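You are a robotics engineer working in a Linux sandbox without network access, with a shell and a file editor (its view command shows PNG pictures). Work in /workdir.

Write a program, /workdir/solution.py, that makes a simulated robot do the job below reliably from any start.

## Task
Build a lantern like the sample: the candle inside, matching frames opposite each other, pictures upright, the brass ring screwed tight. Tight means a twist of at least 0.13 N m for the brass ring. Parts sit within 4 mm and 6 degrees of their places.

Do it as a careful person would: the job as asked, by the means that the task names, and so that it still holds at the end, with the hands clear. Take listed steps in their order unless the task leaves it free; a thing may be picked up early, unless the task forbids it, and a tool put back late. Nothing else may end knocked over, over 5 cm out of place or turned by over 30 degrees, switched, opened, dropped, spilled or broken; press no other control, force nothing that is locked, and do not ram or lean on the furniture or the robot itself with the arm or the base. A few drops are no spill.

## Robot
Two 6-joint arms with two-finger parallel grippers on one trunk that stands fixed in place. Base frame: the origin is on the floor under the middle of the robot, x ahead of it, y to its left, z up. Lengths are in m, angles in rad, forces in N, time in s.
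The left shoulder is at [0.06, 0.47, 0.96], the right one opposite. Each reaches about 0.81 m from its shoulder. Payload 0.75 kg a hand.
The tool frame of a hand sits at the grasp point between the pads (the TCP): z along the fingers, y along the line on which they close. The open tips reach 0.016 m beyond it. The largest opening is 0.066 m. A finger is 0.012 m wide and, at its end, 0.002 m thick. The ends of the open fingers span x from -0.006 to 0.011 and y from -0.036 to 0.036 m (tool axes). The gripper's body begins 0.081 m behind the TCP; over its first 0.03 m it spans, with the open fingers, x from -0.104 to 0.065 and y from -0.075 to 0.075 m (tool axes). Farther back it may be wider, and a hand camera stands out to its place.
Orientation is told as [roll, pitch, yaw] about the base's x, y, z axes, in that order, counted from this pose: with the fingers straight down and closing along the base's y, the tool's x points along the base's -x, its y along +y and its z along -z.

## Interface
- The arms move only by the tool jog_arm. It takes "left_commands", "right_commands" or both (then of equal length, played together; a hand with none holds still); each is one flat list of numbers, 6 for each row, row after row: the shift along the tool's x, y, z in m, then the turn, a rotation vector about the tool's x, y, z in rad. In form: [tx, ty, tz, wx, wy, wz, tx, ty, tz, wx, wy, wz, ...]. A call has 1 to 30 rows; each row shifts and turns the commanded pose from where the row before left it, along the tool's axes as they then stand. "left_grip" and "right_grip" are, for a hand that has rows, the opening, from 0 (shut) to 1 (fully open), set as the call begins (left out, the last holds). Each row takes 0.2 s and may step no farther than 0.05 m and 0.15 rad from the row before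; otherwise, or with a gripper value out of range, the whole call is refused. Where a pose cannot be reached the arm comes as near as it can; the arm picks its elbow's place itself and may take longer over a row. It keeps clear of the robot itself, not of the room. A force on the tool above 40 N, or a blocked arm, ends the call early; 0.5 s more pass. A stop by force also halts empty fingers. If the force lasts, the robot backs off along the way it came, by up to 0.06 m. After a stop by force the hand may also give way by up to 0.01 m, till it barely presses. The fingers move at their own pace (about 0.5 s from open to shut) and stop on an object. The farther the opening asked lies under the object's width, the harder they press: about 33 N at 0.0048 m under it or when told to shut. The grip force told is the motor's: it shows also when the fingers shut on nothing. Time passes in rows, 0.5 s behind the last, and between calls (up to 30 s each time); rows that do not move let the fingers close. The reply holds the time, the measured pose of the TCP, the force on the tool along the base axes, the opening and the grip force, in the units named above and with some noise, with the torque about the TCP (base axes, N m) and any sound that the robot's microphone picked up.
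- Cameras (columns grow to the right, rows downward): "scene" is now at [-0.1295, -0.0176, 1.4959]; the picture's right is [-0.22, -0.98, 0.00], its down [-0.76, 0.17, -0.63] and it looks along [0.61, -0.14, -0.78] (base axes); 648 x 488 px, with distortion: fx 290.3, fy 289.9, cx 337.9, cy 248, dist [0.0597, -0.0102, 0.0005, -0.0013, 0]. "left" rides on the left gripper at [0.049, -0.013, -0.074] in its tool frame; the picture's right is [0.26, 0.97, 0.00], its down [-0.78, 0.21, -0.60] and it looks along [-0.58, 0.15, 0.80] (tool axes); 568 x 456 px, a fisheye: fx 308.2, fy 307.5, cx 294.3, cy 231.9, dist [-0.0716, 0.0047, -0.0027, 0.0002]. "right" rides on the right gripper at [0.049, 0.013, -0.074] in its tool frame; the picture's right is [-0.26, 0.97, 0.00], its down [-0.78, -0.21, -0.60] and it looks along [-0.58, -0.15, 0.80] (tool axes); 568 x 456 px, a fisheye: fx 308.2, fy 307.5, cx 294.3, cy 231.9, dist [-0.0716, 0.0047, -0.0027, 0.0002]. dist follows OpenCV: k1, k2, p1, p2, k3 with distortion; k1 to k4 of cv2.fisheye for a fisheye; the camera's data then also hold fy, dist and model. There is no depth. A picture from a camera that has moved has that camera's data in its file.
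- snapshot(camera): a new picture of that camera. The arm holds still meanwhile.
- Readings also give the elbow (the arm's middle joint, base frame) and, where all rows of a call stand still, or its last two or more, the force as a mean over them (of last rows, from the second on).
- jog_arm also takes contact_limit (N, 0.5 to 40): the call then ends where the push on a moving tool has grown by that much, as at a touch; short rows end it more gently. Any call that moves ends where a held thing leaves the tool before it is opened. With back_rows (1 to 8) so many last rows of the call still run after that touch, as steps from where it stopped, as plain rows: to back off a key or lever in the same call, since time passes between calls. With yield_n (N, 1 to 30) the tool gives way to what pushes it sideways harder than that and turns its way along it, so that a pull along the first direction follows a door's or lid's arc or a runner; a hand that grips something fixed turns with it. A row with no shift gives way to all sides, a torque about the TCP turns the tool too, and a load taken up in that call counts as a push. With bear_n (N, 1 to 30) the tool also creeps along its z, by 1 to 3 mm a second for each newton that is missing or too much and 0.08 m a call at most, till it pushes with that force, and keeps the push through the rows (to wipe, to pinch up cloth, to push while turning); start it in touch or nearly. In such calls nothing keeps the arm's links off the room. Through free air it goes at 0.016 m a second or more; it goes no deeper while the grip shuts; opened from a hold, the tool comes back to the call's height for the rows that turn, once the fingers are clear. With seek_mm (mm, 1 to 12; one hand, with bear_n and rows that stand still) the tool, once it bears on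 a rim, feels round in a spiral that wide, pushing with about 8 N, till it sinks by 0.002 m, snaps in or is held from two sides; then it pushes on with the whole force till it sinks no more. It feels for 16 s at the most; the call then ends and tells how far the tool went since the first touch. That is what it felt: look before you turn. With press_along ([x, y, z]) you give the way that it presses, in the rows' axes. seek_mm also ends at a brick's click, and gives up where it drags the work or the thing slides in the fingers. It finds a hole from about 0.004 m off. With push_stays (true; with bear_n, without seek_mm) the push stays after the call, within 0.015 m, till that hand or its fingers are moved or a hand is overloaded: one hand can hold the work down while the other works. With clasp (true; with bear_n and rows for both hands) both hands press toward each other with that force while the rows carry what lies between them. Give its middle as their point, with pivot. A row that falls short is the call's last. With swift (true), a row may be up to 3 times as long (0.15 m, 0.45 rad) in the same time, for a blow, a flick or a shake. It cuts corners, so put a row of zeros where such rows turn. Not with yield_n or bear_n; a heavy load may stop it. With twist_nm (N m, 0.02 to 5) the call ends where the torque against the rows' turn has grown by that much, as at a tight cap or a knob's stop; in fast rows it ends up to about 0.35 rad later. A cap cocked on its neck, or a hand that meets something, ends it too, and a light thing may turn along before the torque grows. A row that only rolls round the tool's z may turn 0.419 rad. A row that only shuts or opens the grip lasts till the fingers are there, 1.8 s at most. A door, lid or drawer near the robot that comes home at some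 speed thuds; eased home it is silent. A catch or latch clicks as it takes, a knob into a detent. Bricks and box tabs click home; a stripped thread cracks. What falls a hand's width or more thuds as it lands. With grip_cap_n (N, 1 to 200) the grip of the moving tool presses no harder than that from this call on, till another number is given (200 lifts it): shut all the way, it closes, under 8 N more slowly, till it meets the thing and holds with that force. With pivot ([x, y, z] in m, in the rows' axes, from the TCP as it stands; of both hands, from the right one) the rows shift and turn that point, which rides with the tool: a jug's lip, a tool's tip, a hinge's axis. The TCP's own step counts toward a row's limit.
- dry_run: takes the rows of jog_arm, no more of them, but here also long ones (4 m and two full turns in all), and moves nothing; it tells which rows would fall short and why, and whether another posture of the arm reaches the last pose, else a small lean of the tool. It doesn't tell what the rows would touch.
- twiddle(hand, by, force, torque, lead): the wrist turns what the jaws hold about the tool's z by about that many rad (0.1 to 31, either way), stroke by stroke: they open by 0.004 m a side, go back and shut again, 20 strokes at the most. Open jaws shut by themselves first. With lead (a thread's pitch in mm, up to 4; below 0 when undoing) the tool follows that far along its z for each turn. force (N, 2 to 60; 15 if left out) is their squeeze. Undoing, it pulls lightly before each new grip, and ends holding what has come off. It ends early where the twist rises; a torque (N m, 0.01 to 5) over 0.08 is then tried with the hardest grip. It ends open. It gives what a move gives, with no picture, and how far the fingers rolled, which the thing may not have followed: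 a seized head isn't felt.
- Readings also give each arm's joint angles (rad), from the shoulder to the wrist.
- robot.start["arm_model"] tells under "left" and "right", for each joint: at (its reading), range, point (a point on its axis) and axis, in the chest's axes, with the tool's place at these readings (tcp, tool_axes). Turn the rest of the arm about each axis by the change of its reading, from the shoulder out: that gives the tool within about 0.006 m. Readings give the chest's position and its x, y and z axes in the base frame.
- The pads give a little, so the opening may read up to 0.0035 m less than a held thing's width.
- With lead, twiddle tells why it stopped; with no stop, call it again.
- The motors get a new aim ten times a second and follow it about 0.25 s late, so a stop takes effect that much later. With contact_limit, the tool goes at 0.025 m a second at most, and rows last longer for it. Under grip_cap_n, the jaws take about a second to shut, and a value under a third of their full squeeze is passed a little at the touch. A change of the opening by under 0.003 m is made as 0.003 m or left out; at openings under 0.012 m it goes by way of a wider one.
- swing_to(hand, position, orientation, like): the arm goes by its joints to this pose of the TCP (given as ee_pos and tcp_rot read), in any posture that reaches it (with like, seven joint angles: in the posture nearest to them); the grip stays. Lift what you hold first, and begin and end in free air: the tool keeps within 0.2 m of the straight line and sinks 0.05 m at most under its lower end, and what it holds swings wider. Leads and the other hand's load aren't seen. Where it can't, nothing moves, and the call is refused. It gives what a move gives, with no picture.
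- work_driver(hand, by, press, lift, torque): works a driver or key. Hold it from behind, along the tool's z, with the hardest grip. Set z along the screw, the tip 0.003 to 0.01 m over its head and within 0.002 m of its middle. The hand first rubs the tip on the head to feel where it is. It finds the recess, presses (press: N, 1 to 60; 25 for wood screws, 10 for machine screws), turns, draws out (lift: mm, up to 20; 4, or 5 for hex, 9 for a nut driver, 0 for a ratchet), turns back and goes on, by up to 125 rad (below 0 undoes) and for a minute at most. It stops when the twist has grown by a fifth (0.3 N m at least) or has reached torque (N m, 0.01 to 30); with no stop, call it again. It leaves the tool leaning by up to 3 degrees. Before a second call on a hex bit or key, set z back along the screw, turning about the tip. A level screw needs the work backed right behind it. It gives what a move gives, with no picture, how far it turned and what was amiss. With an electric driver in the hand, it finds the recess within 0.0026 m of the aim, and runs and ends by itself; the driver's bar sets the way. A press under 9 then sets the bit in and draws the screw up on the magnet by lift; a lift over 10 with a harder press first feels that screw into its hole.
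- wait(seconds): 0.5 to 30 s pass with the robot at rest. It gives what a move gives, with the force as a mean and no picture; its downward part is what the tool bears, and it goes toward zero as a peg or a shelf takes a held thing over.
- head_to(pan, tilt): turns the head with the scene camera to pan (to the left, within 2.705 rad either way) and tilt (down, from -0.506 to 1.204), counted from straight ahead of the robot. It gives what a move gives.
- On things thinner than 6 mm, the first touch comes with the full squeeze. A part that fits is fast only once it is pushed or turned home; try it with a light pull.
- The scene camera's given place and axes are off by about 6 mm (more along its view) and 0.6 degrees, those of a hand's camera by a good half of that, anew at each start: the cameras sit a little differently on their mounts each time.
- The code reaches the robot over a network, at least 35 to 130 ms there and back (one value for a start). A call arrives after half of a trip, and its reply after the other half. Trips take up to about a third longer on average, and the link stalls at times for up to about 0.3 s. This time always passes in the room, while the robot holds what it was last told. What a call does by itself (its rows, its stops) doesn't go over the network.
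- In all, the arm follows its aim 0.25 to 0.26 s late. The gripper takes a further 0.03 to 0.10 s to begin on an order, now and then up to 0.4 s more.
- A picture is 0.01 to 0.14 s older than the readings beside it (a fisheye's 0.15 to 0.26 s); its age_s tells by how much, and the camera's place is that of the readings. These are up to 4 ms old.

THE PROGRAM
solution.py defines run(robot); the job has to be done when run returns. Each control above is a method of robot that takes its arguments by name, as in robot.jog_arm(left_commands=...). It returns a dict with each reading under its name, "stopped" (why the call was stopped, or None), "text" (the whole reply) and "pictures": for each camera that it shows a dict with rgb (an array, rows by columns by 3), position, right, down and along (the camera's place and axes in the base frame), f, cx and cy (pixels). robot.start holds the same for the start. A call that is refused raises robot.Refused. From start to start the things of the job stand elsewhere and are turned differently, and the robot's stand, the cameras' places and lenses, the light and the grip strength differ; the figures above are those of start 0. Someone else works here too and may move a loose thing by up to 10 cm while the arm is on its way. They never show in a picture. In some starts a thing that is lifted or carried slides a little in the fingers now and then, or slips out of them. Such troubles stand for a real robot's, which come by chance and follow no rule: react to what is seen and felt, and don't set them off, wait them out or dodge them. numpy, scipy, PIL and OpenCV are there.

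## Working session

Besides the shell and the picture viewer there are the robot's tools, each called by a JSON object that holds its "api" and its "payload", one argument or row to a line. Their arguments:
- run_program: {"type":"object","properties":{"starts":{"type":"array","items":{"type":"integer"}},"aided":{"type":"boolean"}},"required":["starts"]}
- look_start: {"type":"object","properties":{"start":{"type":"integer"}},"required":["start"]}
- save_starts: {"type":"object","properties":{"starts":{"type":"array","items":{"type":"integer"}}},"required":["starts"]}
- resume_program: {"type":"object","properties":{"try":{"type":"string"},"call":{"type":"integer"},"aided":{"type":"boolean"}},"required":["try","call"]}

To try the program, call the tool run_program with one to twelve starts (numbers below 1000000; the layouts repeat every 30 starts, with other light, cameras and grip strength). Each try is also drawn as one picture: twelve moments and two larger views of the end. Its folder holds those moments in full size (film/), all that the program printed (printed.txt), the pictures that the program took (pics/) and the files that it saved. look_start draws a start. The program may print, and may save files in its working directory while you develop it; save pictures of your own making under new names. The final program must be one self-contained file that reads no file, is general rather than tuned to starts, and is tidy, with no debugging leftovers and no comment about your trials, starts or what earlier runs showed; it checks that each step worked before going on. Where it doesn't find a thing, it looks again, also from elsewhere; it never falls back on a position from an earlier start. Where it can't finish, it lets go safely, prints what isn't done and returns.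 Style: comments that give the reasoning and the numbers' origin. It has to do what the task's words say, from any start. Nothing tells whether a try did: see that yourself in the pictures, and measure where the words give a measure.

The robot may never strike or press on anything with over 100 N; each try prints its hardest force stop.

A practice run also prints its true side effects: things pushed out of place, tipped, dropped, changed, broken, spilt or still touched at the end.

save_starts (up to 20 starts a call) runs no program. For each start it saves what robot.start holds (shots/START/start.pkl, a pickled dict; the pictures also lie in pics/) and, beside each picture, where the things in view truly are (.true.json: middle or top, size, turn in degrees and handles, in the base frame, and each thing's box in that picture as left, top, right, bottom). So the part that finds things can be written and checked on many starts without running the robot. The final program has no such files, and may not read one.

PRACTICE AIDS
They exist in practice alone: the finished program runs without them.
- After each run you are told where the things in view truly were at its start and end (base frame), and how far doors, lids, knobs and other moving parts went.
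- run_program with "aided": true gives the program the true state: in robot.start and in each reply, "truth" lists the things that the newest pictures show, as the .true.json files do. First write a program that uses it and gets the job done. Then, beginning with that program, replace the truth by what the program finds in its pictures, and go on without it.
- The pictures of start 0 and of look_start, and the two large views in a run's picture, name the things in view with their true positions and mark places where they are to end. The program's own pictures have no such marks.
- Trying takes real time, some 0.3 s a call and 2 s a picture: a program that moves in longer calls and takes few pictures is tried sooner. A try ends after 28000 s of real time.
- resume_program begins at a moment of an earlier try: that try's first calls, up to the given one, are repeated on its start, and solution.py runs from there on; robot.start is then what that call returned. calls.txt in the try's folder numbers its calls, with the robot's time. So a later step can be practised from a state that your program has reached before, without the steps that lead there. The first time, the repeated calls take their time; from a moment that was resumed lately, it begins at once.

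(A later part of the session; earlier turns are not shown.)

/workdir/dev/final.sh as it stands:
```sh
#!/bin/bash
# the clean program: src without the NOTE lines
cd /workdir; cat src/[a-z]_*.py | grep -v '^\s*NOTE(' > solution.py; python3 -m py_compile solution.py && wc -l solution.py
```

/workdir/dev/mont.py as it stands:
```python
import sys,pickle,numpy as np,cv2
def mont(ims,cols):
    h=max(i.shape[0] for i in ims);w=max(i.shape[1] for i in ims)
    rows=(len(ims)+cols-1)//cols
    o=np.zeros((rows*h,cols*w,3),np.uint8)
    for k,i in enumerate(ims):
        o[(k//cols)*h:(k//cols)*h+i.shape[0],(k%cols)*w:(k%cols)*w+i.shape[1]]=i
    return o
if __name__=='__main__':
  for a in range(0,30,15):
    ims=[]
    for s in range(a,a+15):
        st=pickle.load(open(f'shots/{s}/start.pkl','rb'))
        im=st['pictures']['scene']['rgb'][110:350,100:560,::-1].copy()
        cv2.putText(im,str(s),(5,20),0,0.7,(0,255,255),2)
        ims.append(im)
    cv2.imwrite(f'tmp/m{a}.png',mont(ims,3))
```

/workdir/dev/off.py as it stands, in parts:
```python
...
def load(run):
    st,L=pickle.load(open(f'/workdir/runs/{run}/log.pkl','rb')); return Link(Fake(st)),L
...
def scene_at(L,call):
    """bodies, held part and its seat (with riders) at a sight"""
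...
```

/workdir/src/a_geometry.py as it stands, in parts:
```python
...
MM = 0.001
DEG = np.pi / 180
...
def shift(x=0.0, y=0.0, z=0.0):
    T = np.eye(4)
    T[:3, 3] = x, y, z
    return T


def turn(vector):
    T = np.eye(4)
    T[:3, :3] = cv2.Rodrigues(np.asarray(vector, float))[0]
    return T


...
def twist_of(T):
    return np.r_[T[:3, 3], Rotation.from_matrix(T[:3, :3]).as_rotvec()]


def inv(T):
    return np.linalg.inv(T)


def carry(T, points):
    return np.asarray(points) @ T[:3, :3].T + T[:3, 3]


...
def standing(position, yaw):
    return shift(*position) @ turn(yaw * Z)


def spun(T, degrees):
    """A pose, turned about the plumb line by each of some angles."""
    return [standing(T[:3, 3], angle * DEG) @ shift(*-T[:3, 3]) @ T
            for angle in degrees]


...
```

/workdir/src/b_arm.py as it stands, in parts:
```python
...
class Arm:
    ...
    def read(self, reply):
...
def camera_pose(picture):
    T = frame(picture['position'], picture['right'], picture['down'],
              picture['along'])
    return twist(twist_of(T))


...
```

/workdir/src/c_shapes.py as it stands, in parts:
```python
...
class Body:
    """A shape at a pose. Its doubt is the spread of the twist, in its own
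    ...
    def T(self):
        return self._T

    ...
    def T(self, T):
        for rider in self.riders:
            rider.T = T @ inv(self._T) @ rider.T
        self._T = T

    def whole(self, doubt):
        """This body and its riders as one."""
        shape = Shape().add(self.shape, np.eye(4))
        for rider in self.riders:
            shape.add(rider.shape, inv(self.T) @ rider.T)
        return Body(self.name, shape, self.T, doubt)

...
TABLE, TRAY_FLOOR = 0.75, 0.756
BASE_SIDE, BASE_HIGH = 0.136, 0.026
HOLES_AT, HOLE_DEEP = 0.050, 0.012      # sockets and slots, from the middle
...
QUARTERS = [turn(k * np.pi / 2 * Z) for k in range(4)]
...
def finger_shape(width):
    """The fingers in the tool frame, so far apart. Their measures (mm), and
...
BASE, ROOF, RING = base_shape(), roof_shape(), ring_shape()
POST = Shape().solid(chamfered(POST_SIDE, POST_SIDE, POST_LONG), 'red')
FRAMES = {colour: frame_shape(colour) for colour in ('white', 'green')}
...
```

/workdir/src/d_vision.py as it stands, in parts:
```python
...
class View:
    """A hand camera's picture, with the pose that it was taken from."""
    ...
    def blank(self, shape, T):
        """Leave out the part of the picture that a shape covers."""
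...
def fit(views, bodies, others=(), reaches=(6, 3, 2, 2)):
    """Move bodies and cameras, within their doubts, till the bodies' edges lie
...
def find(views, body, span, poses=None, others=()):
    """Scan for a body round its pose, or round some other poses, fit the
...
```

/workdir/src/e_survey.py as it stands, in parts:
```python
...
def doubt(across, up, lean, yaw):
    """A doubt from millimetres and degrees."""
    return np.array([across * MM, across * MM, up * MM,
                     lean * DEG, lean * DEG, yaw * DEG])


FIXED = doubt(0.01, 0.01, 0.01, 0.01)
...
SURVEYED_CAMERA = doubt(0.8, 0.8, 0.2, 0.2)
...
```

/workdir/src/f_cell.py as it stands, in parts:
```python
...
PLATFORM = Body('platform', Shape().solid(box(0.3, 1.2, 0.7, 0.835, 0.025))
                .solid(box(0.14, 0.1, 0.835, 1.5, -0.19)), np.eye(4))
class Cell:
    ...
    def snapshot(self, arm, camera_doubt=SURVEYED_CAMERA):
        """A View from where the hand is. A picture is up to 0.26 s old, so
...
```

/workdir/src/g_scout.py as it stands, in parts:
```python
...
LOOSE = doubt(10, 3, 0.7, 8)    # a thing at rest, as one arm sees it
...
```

View /workdir/tmp/a.png

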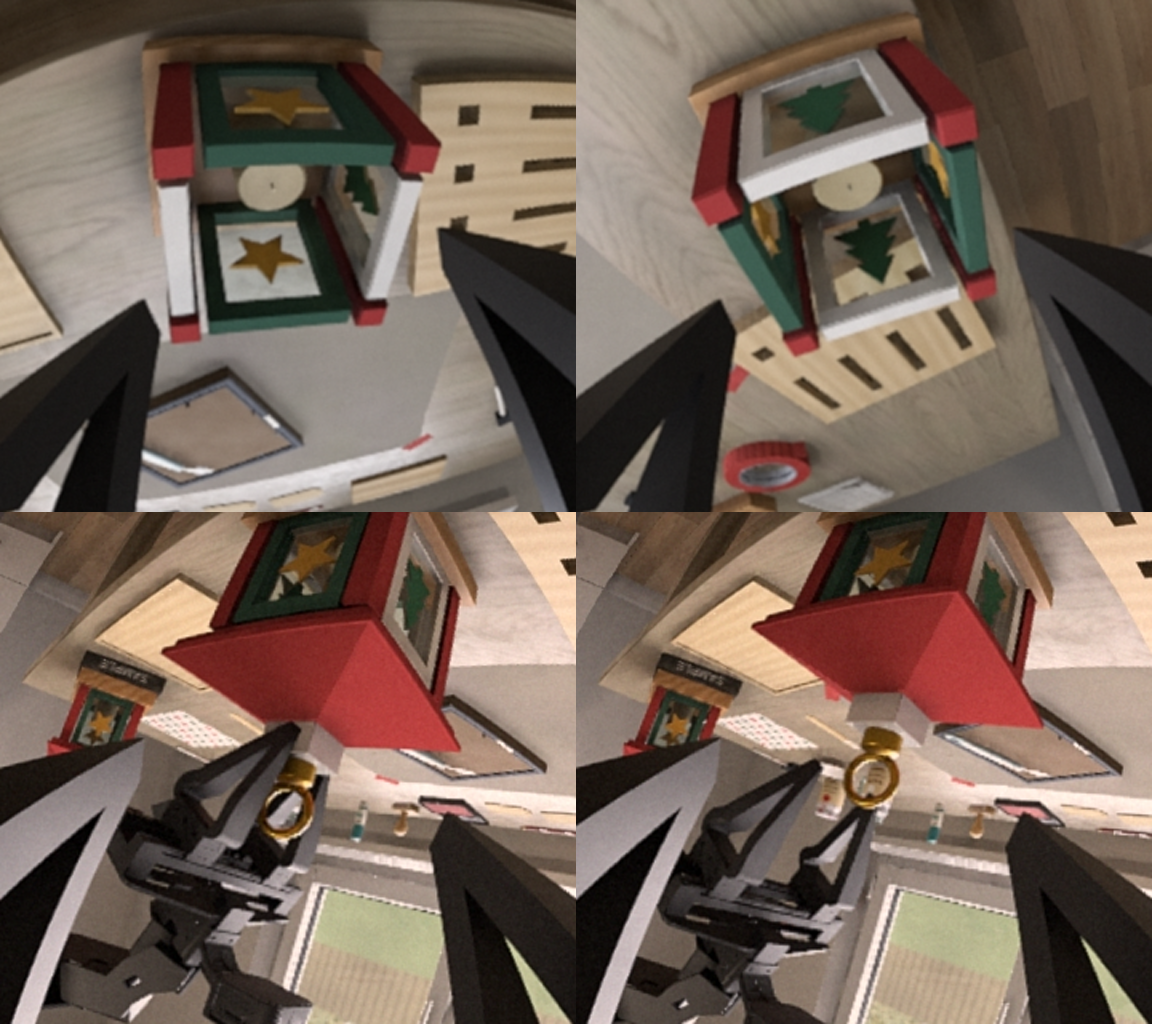

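```bash
cd /workdir && cat > tmp/k6.py <<'EOF'
exec(open('/workdir/dev/off.py').read())
def NOTE(*a): pass
from multiprocessing import Pool
LEAN=np.r_[.3*MM,.3*MM,1*MM,3*DEG,.3*DEG,.3*DEG]
def leans(V,B,base):
    rest=[b for b in B if b is not base and b not in base.riders]; out=[]
    w=base.whole(LOOSE); find(V,w,.012,None,rest); base.T=w.T
    for v in V: v.doubt=doubt(.2,.2,.02,.02)
    for p in base.riders:
        if 'frame' not in p.name: continue
        side=int(np.argmax([(inv(base.T@Q)@p.T)[1,3] for Q in QUARTERS])); P=base.T@QUARTERS[side]@shift(0,HOLES_AT,BASE_HIGH-HOLE_DEEP)
        b=Body(p.name,p.shape,P,LEAN); find(V,b,0,[P@turn(a*DEG*X) for a in (-4,-2,0,2,4)],[o for o in B if o is not p])
        out.append((side,round(b.support,2),round(twist_of(inv(P)@b.T)[3]/DEG,1),round(carry(inv(P)@b.T,.057*Z)[1]*1e3,1)))
    return out
def one_run(f):
    run=f.split('/')[-2]; lines=open(f).read().split('\n'); out=[]
    cs=[int(l.split(']')[0][1:]) for l,m,n in zip(lines,lines[1:],lines[2:]) if 'match base' in l and ' final ' in m and ' final ' in n]
    if not cs: return out
    link,L=load(run)
    for c in cs:
        snaps=[i for i in range(c) if L[i][0]=='snapshot'][-2:]; V=[]
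        for i,d in zip(snaps,(FIXED,SURVEYED_CAMERA)):
            n,kk,r,st=L[i]; e=st['right']
            v=View(r['pictures']['right'],e['tool']@e['mount'],d); v.blank(finger_shape(e['width']+2*MM),e['tool']); v.near=[PLATFORM]; V.append(v)
        B,_,base=scene_at(L,snaps[1]+1)
        out+=[(run,c,*o) for o in leans(V,B,base)]
    return out
if __name__=='__main__':
    fs=[f for f in sorted(glob.glob('/workdir/runs/02[0-6]_start*/notes.txt')) if '/023' not in f and '/024' not in f]
    with Pool(2) as p: R=sum(p.map(one_run,fs),[])
    print(len(R),np.percentile([abs(r[-1]) for r in R],[50,90,95]))
    for r in sorted(R,key=lambda r:-abs(r[-1]))[:9]: print(*r)
    V=[]
    for n,d in (('838',FIXED),('841',doubt(8,8,2,2))):
        p=json.load(open(f'/workdir/runs/031_start306/pics/{n}_right.json')); p['rgb']=cv2.imread(f'/workdir/runs/031_start306/pics/{n}_right.png')[...,::-1]
        v=View(p,camera_pose(p),doubt(15,15,3,3)); V.append(v)
    base=Body('base',BASE,standing((.436,.035,TABLE),-10.6*DEG))
    base.riders=[Body('post',POST,base.T@Q@shift(HOLES_AT,HOLES_AT,.014)) for Q in QUARTERS]+[Body(c+' frame',FRAMES[c],base.T@Q@shift(0,HOLES_AT,.014)) for Q,c in zip(QUARTERS,['white','green']*2)]
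    for v in V:
        v.doubt=FIXED; w=base.whole(doubt(20,20,4,8)); find([v],w,.04,[shift(z=z)@T for z in(-.02,-.01,0,.01,.02) for T in spun(w.T,(-5,0,5))]); fit([v],[w]); v.T=base.T@inv(w.T)@v.T; print(round(w.support,2))
    V[1].doubt=SURVEYED_CAMERA
    print(leans(V,[base]+base.riders,base))
EOF
python3 tmp/k6.py
```

```text
112 [0.1 0.4 0.5]
026_start127 820 2 0.84 -0.1 -0.9
025_start126 740 2 0.84 -0.2 -0.6
026_start132 798 0 0.72 -0.1 0.6
026_start132 798 1 0.84 0.4 0.6
022_start104 730 2 0.85 -0.4 -0.5
022_start104 730 3 0.81 -0.0 0.5
025_start123 757 3 0.77 -0.0 0.5
025_start126 740 1 0.77 0.3 0.5
026_start128 800 2 0.85 -0.2 -0.5
0.71
0.7
[(0, np.float64(0.69), np.float64(0.4), np.float64(0.1)), (1, np.float64(0.68), np.float64(0.0), np.float64(0.1)), (2, np.float64(0.88), np.float64(-0.2), np.float64(-0.3)), (3, np.float64(0.75), np.float64(0.4), np.float64(0.2))]
```

```bash
cd /workdir && tail -46 runs/031_start306/calls.txt | tr '\n' ';'; cat > solution.py <<'EOF'
def run(robot):
    for camera in ('scene', 'left', 'right'):
        reply = robot.snapshot(camera=camera)
        for t in reply.get('truth', []):
            if any(k in t['name'] for k in ('star', 'roof', 'base')):
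                print(camera, {k: v for k, v in t.items() if k in ('name', 'centre', 'yaw', 'tilt')})
EOF
```

```text
776 1065.9 s wait;777 1066.0 s snapshot;778 1067.0 s wait;779 1067.1 s snapshot;780 1072.6 s jog_arm;781 1074.6 s jog_arm;782 1075.6 s wait;783 1075.7 s snapshot;784 1079.1 s jog_arm;785 1080.1 s wait;786 1080.2 s snapshot;787 1083.6 s jog_arm;788 1089.2 s jog_arm;789 1090.3 s wait;790 1090.3 s snapshot;791 1092.2 s jog_arm;792 1093.6 s jog_arm;793 1094.8 s jog_arm;794 1096.2 s jog_arm;795 1098.0 s jog_arm;796 1103.6 s jog_arm;797 1106.4 s jog_arm;798 1107.3 s jog_arm;799 1108.4 s wait;800 1108.4 s snapshot;801 1109.5 s wait;802 1109.5 s snapshot;803 1113.0 s jog_arm;804 1114.1 s jog_arm;805 1115.2 s wait;806 1115.2 s snapshot;807 1116.3 s wait;808 1116.3 s snapshot;809 1119.4 s jog_arm;810 1120.6 s jog_arm;811 1121.7 s jog_arm;812 1124.1 s jog_arm;813 1125.8 s jog_arm;814 1126.8 s jog_arm;815 1128.5 s jog_arm;816 1129.6 s wait;817 1129.6 s snapshot;818 1130.7 s wait;819 1130.7 s snapshot;820 1135.7 s jog_arm;821 1139.7 s jog_arm;
```

{"api": "resume_program", "payload": {
  "try": "031_start306",
  "call": 786,
  "aided": true
}}

```text
start 306: the program ran to its end; ended at 1080 s after 3 calls; force stops 0; side effects: none; picture: runs/032_start306/film.png
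truly, at the start (base frame, m): lantern base middle [0.487, 0.023, 0.763], turned -29.0 degrees; square post middle [0.435, 0.182, 0.815], turned -87.0 degrees; tree frame middle [0.43, 0.275, 0.814], turned -87.0 degrees; square post middle [0.487, 0.185, 0.815], turned -87.0 degrees; tree frame middle [0.482, 0.277, 0.814], turned -87.0 degrees; square post middle [0.539, 0.188, 0.815], turned -87.0 degrees; star frame middle [0.534, 0.28, 0.814], turned -87.0 degrees; square post middle [0.591, 0.191, 0.815], turned -87.0 degrees; star frame middle [0.586, 0.283, 0.814], turned -87.0 degrees; cream candle middle [0.526, -0.199, 0.786], turned -89.0 degrees; lantern roof middle [0.488, -0.325, 0.789], turned -89.0 degrees; brass ring middle [0.446, -0.201, 0.78], turned -89.0 degrees; lantern parts tray middle [0.488, -0.285, 0.755], turned -89.0 degrees; slotted board middle [0.51, 0.244, 0.759], turned -87.0 degrees; masking tape scrap middle [0.626, -0.318, 0.751], turned 131.0 degrees
truly, at the end (base frame, m): lantern base middle [0.436, 0.035, 0.763], turned -11.0 degrees; square post middle [0.476, -0.023, 0.822], turned -101.0 degrees; tree frame middle [0.427, -0.014, 0.821], turned -11.0 degrees; square post middle [0.378, -0.004, 0.822], turned -101.0 degrees; tree frame middle [0.445, 0.084, 0.821], turned -11.0 degrees; square post middle [0.495, 0.075, 0.822], turned -101.0 degrees; star frame middle [0.485, 0.026, 0.821], turned -101.0 degrees; square post middle [0.396, 0.094, 0.822], turned -101.0 degrees; star frame middle [0.387, 0.044, 0.821], turned -101.0 degrees; cream candle middle [0.436, 0.036, 0.794], turned -66.0 degrees; lantern roof middle [0.485, -0.328, 0.789], turned -95.0 degrees; brass ring middle [0.485, -0.328, 0.838],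 turned -19.0 degrees; lantern parts tray middle [0.485, -0.286, 0.755], turned -89.0 degrees; slotted board middle [0.51, 0.244, 0.759], turned -87.0 degrees; bottom right frame tab middle [0.748, -0.161, 0.764], turned to -0.0 degrees (shut 0.0, open 100.0); masking tape scrap middle [0.643, 0.221, 0.752], turned -155.0 degrees
truly, parts that move: bottom right frame tab turns from 0 (shut) to 100 (open) degrees: -0 at the start, -0 to -0 on the way, -0 at the end
scene {'name': 'lantern base', 'centre': [0.436, 0.035, 0.763], 'yaw': -11.0, 'tilt': 0}
scene {'name': 'star frame', 'centre': [0.485, 0.026, 0.821], 'yaw': -101.0, 'tilt': 0}
scene {'name': 'star frame', 'centre': [0.387, 0.044, 0.821], 'yaw': -101.0, 'tilt': 0}
scene {'name': 'lantern roof', 'centre': [0.485, -0.328, 0.789], 'yaw': -95.0, 'tilt': 0}
left {'name': 'lantern base', 'centre': [0.436, 0.035, 0.763], 'yaw': -11.0, 'tilt': 0}
left {'name': 'star frame', 'centre': [0.485, 0.026, 0.821], 'yaw': -101.0, 'tilt': 0}
left {'name': 'star frame', 'centre': [0.387, 0.044, 0.821], 'yaw': -101.0, 'tilt': 0}
left {'name': 'lantern roof', 'centre': [0.485, -0.328, 0.789], 'yaw': -95.0, 'tilt': 0}
right {'name': 'lantern base', 'centre': [0.436, 0.035, 0.763], 'yaw': -11.0, 'tilt': 0}
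right {'name': 'star frame', 'centre': [0.485, 0.026, 0.821], 'yaw': -101.0, 'tilt': 0}
right {'name': 'star frame', 'centre': [0.387, 0.044, 0.821], 'yaw': -101.0, 'tilt': 0}
right {'name': 'lantern roof', 'centre': [0.485, -0.328, 0.789], 'yaw': -95.0, 'tilt': 0}
```

{"api": "resume_program", "payload": {
  "try": "031_start306",
  "call": 815,
  "aided": true
}}

```text
start 306: the program ran to its end; ended at 1129 s after 3 calls; force stops 0; side effects: none; picture: runs/033_start306/film.png
truly, at the start (base frame, m): lantern base middle [0.487, 0.023, 0.763], turned -29.0 degrees; square post middle [0.435, 0.182, 0.815], turned -87.0 degrees; tree frame middle [0.43, 0.275, 0.814], turned -87.0 degrees; square post middle [0.487, 0.185, 0.815], turned -87.0 degrees; tree frame middle [0.482, 0.277, 0.814], turned -87.0 degrees; square post middle [0.539, 0.188, 0.815], turned -87.0 degrees; star frame middle [0.534, 0.28, 0.814], turned -87.0 degrees; square post middle [0.591, 0.191, 0.815], turned -87.0 degrees; star frame middle [0.586, 0.283, 0.814], turned -87.0 degrees; cream candle middle [0.526, -0.199, 0.786], turned -89.0 degrees; lantern roof middle [0.488, -0.325, 0.789], turned -89.0 degrees; brass ring middle [0.446, -0.201, 0.78], turned -89.0 degrees; lantern parts tray middle [0.488, -0.285, 0.755], turned -89.0 degrees; slotted board middle [0.51, 0.244, 0.759], turned -87.0 degrees; masking tape scrap middle [0.626, -0.318, 0.751], turned 131.0 degrees
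truly, at the end (base frame, m): lantern base middle [0.436, 0.035, 0.763], turned -11.0 degrees; square post middle [0.476, -0.023, 0.822], turned -101.0 degrees; tree frame middle [0.427, -0.014, 0.821], turned -11.0 degrees; square post middle [0.378, -0.005, 0.822], turned -100.0 degrees; tree frame middle [0.445, 0.084, 0.821], turned -11.0 degrees; square post middle [0.494, 0.075, 0.822], turned -101.0 degrees; star frame middle [0.482, 0.027, 0.821], turned -101.0 degrees; square post middle [0.396, 0.094, 0.822], turned -101.0 degrees; star frame middle [0.387, 0.044, 0.821], turned -101.0 degrees; cream candle middle [0.436, 0.036, 0.794], turned -66.0 degrees; lantern roof middle [0.436, 0.036, 0.905], turned -10.0 degrees; brass ring middle [0.436, 0.036, 0.954], turned 66.0 degrees; slotted board middle [0.51, 0.244, 0.759], turned -87.0 degrees; bottom left frame tab middle [0.717, -0.078, 0.768], turned to 92.0 degrees (shut 0.0, open 100.0); masking tape scrap middle [0.643, 0.221, 0.752], turned -155.0 degrees; lantern parts tray middle [0.485, -0.286, 0.755], turned -89.0 degrees
truly, parts that move: bottom right frame tab turns from 0 (shut) to 100 (open) degrees: -0 at the start, -0 to -0 on the way, -0 at the end; bottom left frame tab turns from 0 (shut) to 100 (open) degrees: 92 at the start, 92 to 92 on the way, 92 at the end
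scene {'name': 'lantern base', 'centre': [0.436, 0.035, 0.763], 'yaw': -11.0, 'tilt': 0}
scene {'name': 'star frame', 'centre': [0.482, 0.027, 0.821], 'yaw': -101.0, 'tilt': 4}
scene {'name': 'star frame', 'centre': [0.387, 0.044, 0.821], 'yaw': -101.0, 'tilt': 0}
scene {'name': 'lantern roof', 'centre': [0.436, 0.036, 0.905], 'yaw': -10.0, 'tilt': 0}
left {'name': 'lantern base', 'centre': [0.436, 0.035, 0.763], 'yaw': -11.0, 'tilt': 0}
left {'name': 'star frame', 'centre': [0.482, 0.027, 0.821], 'yaw': -101.0, 'tilt': 4}
left {'name': 'star frame', 'centre': [0.387, 0.044, 0.821], 'yaw': -101.0, 'tilt': 0}
left {'name': 'lantern roof', 'centre': [0.436, 0.036, 0.905], 'yaw': -10.0, 'tilt': 0}
right {'name': 'lantern base', 'centre': [0.436, 0.035, 0.763], 'yaw': -11.0, 'tilt': 0}
right {'name': 'star frame', 'centre': [0.482, 0.027, 0.821], 'yaw': -101.0, 'tilt': 4}
right {'name': 'star frame', 'centre': [0.387, 0.044, 0.821], 'yaw': -101.0, 'tilt': 0}
right {'name': 'lantern roof', 'centre': [0.436, 0.036, 0.905], 'yaw': -10.0, 'tilt': 0}
```

```bash
cd /workdir && cp bak/final_031.py solution.py && dev/final.sh && cmp solution.py bak/final_031.py && echo same
```

```text
2131 solution.py
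same
```

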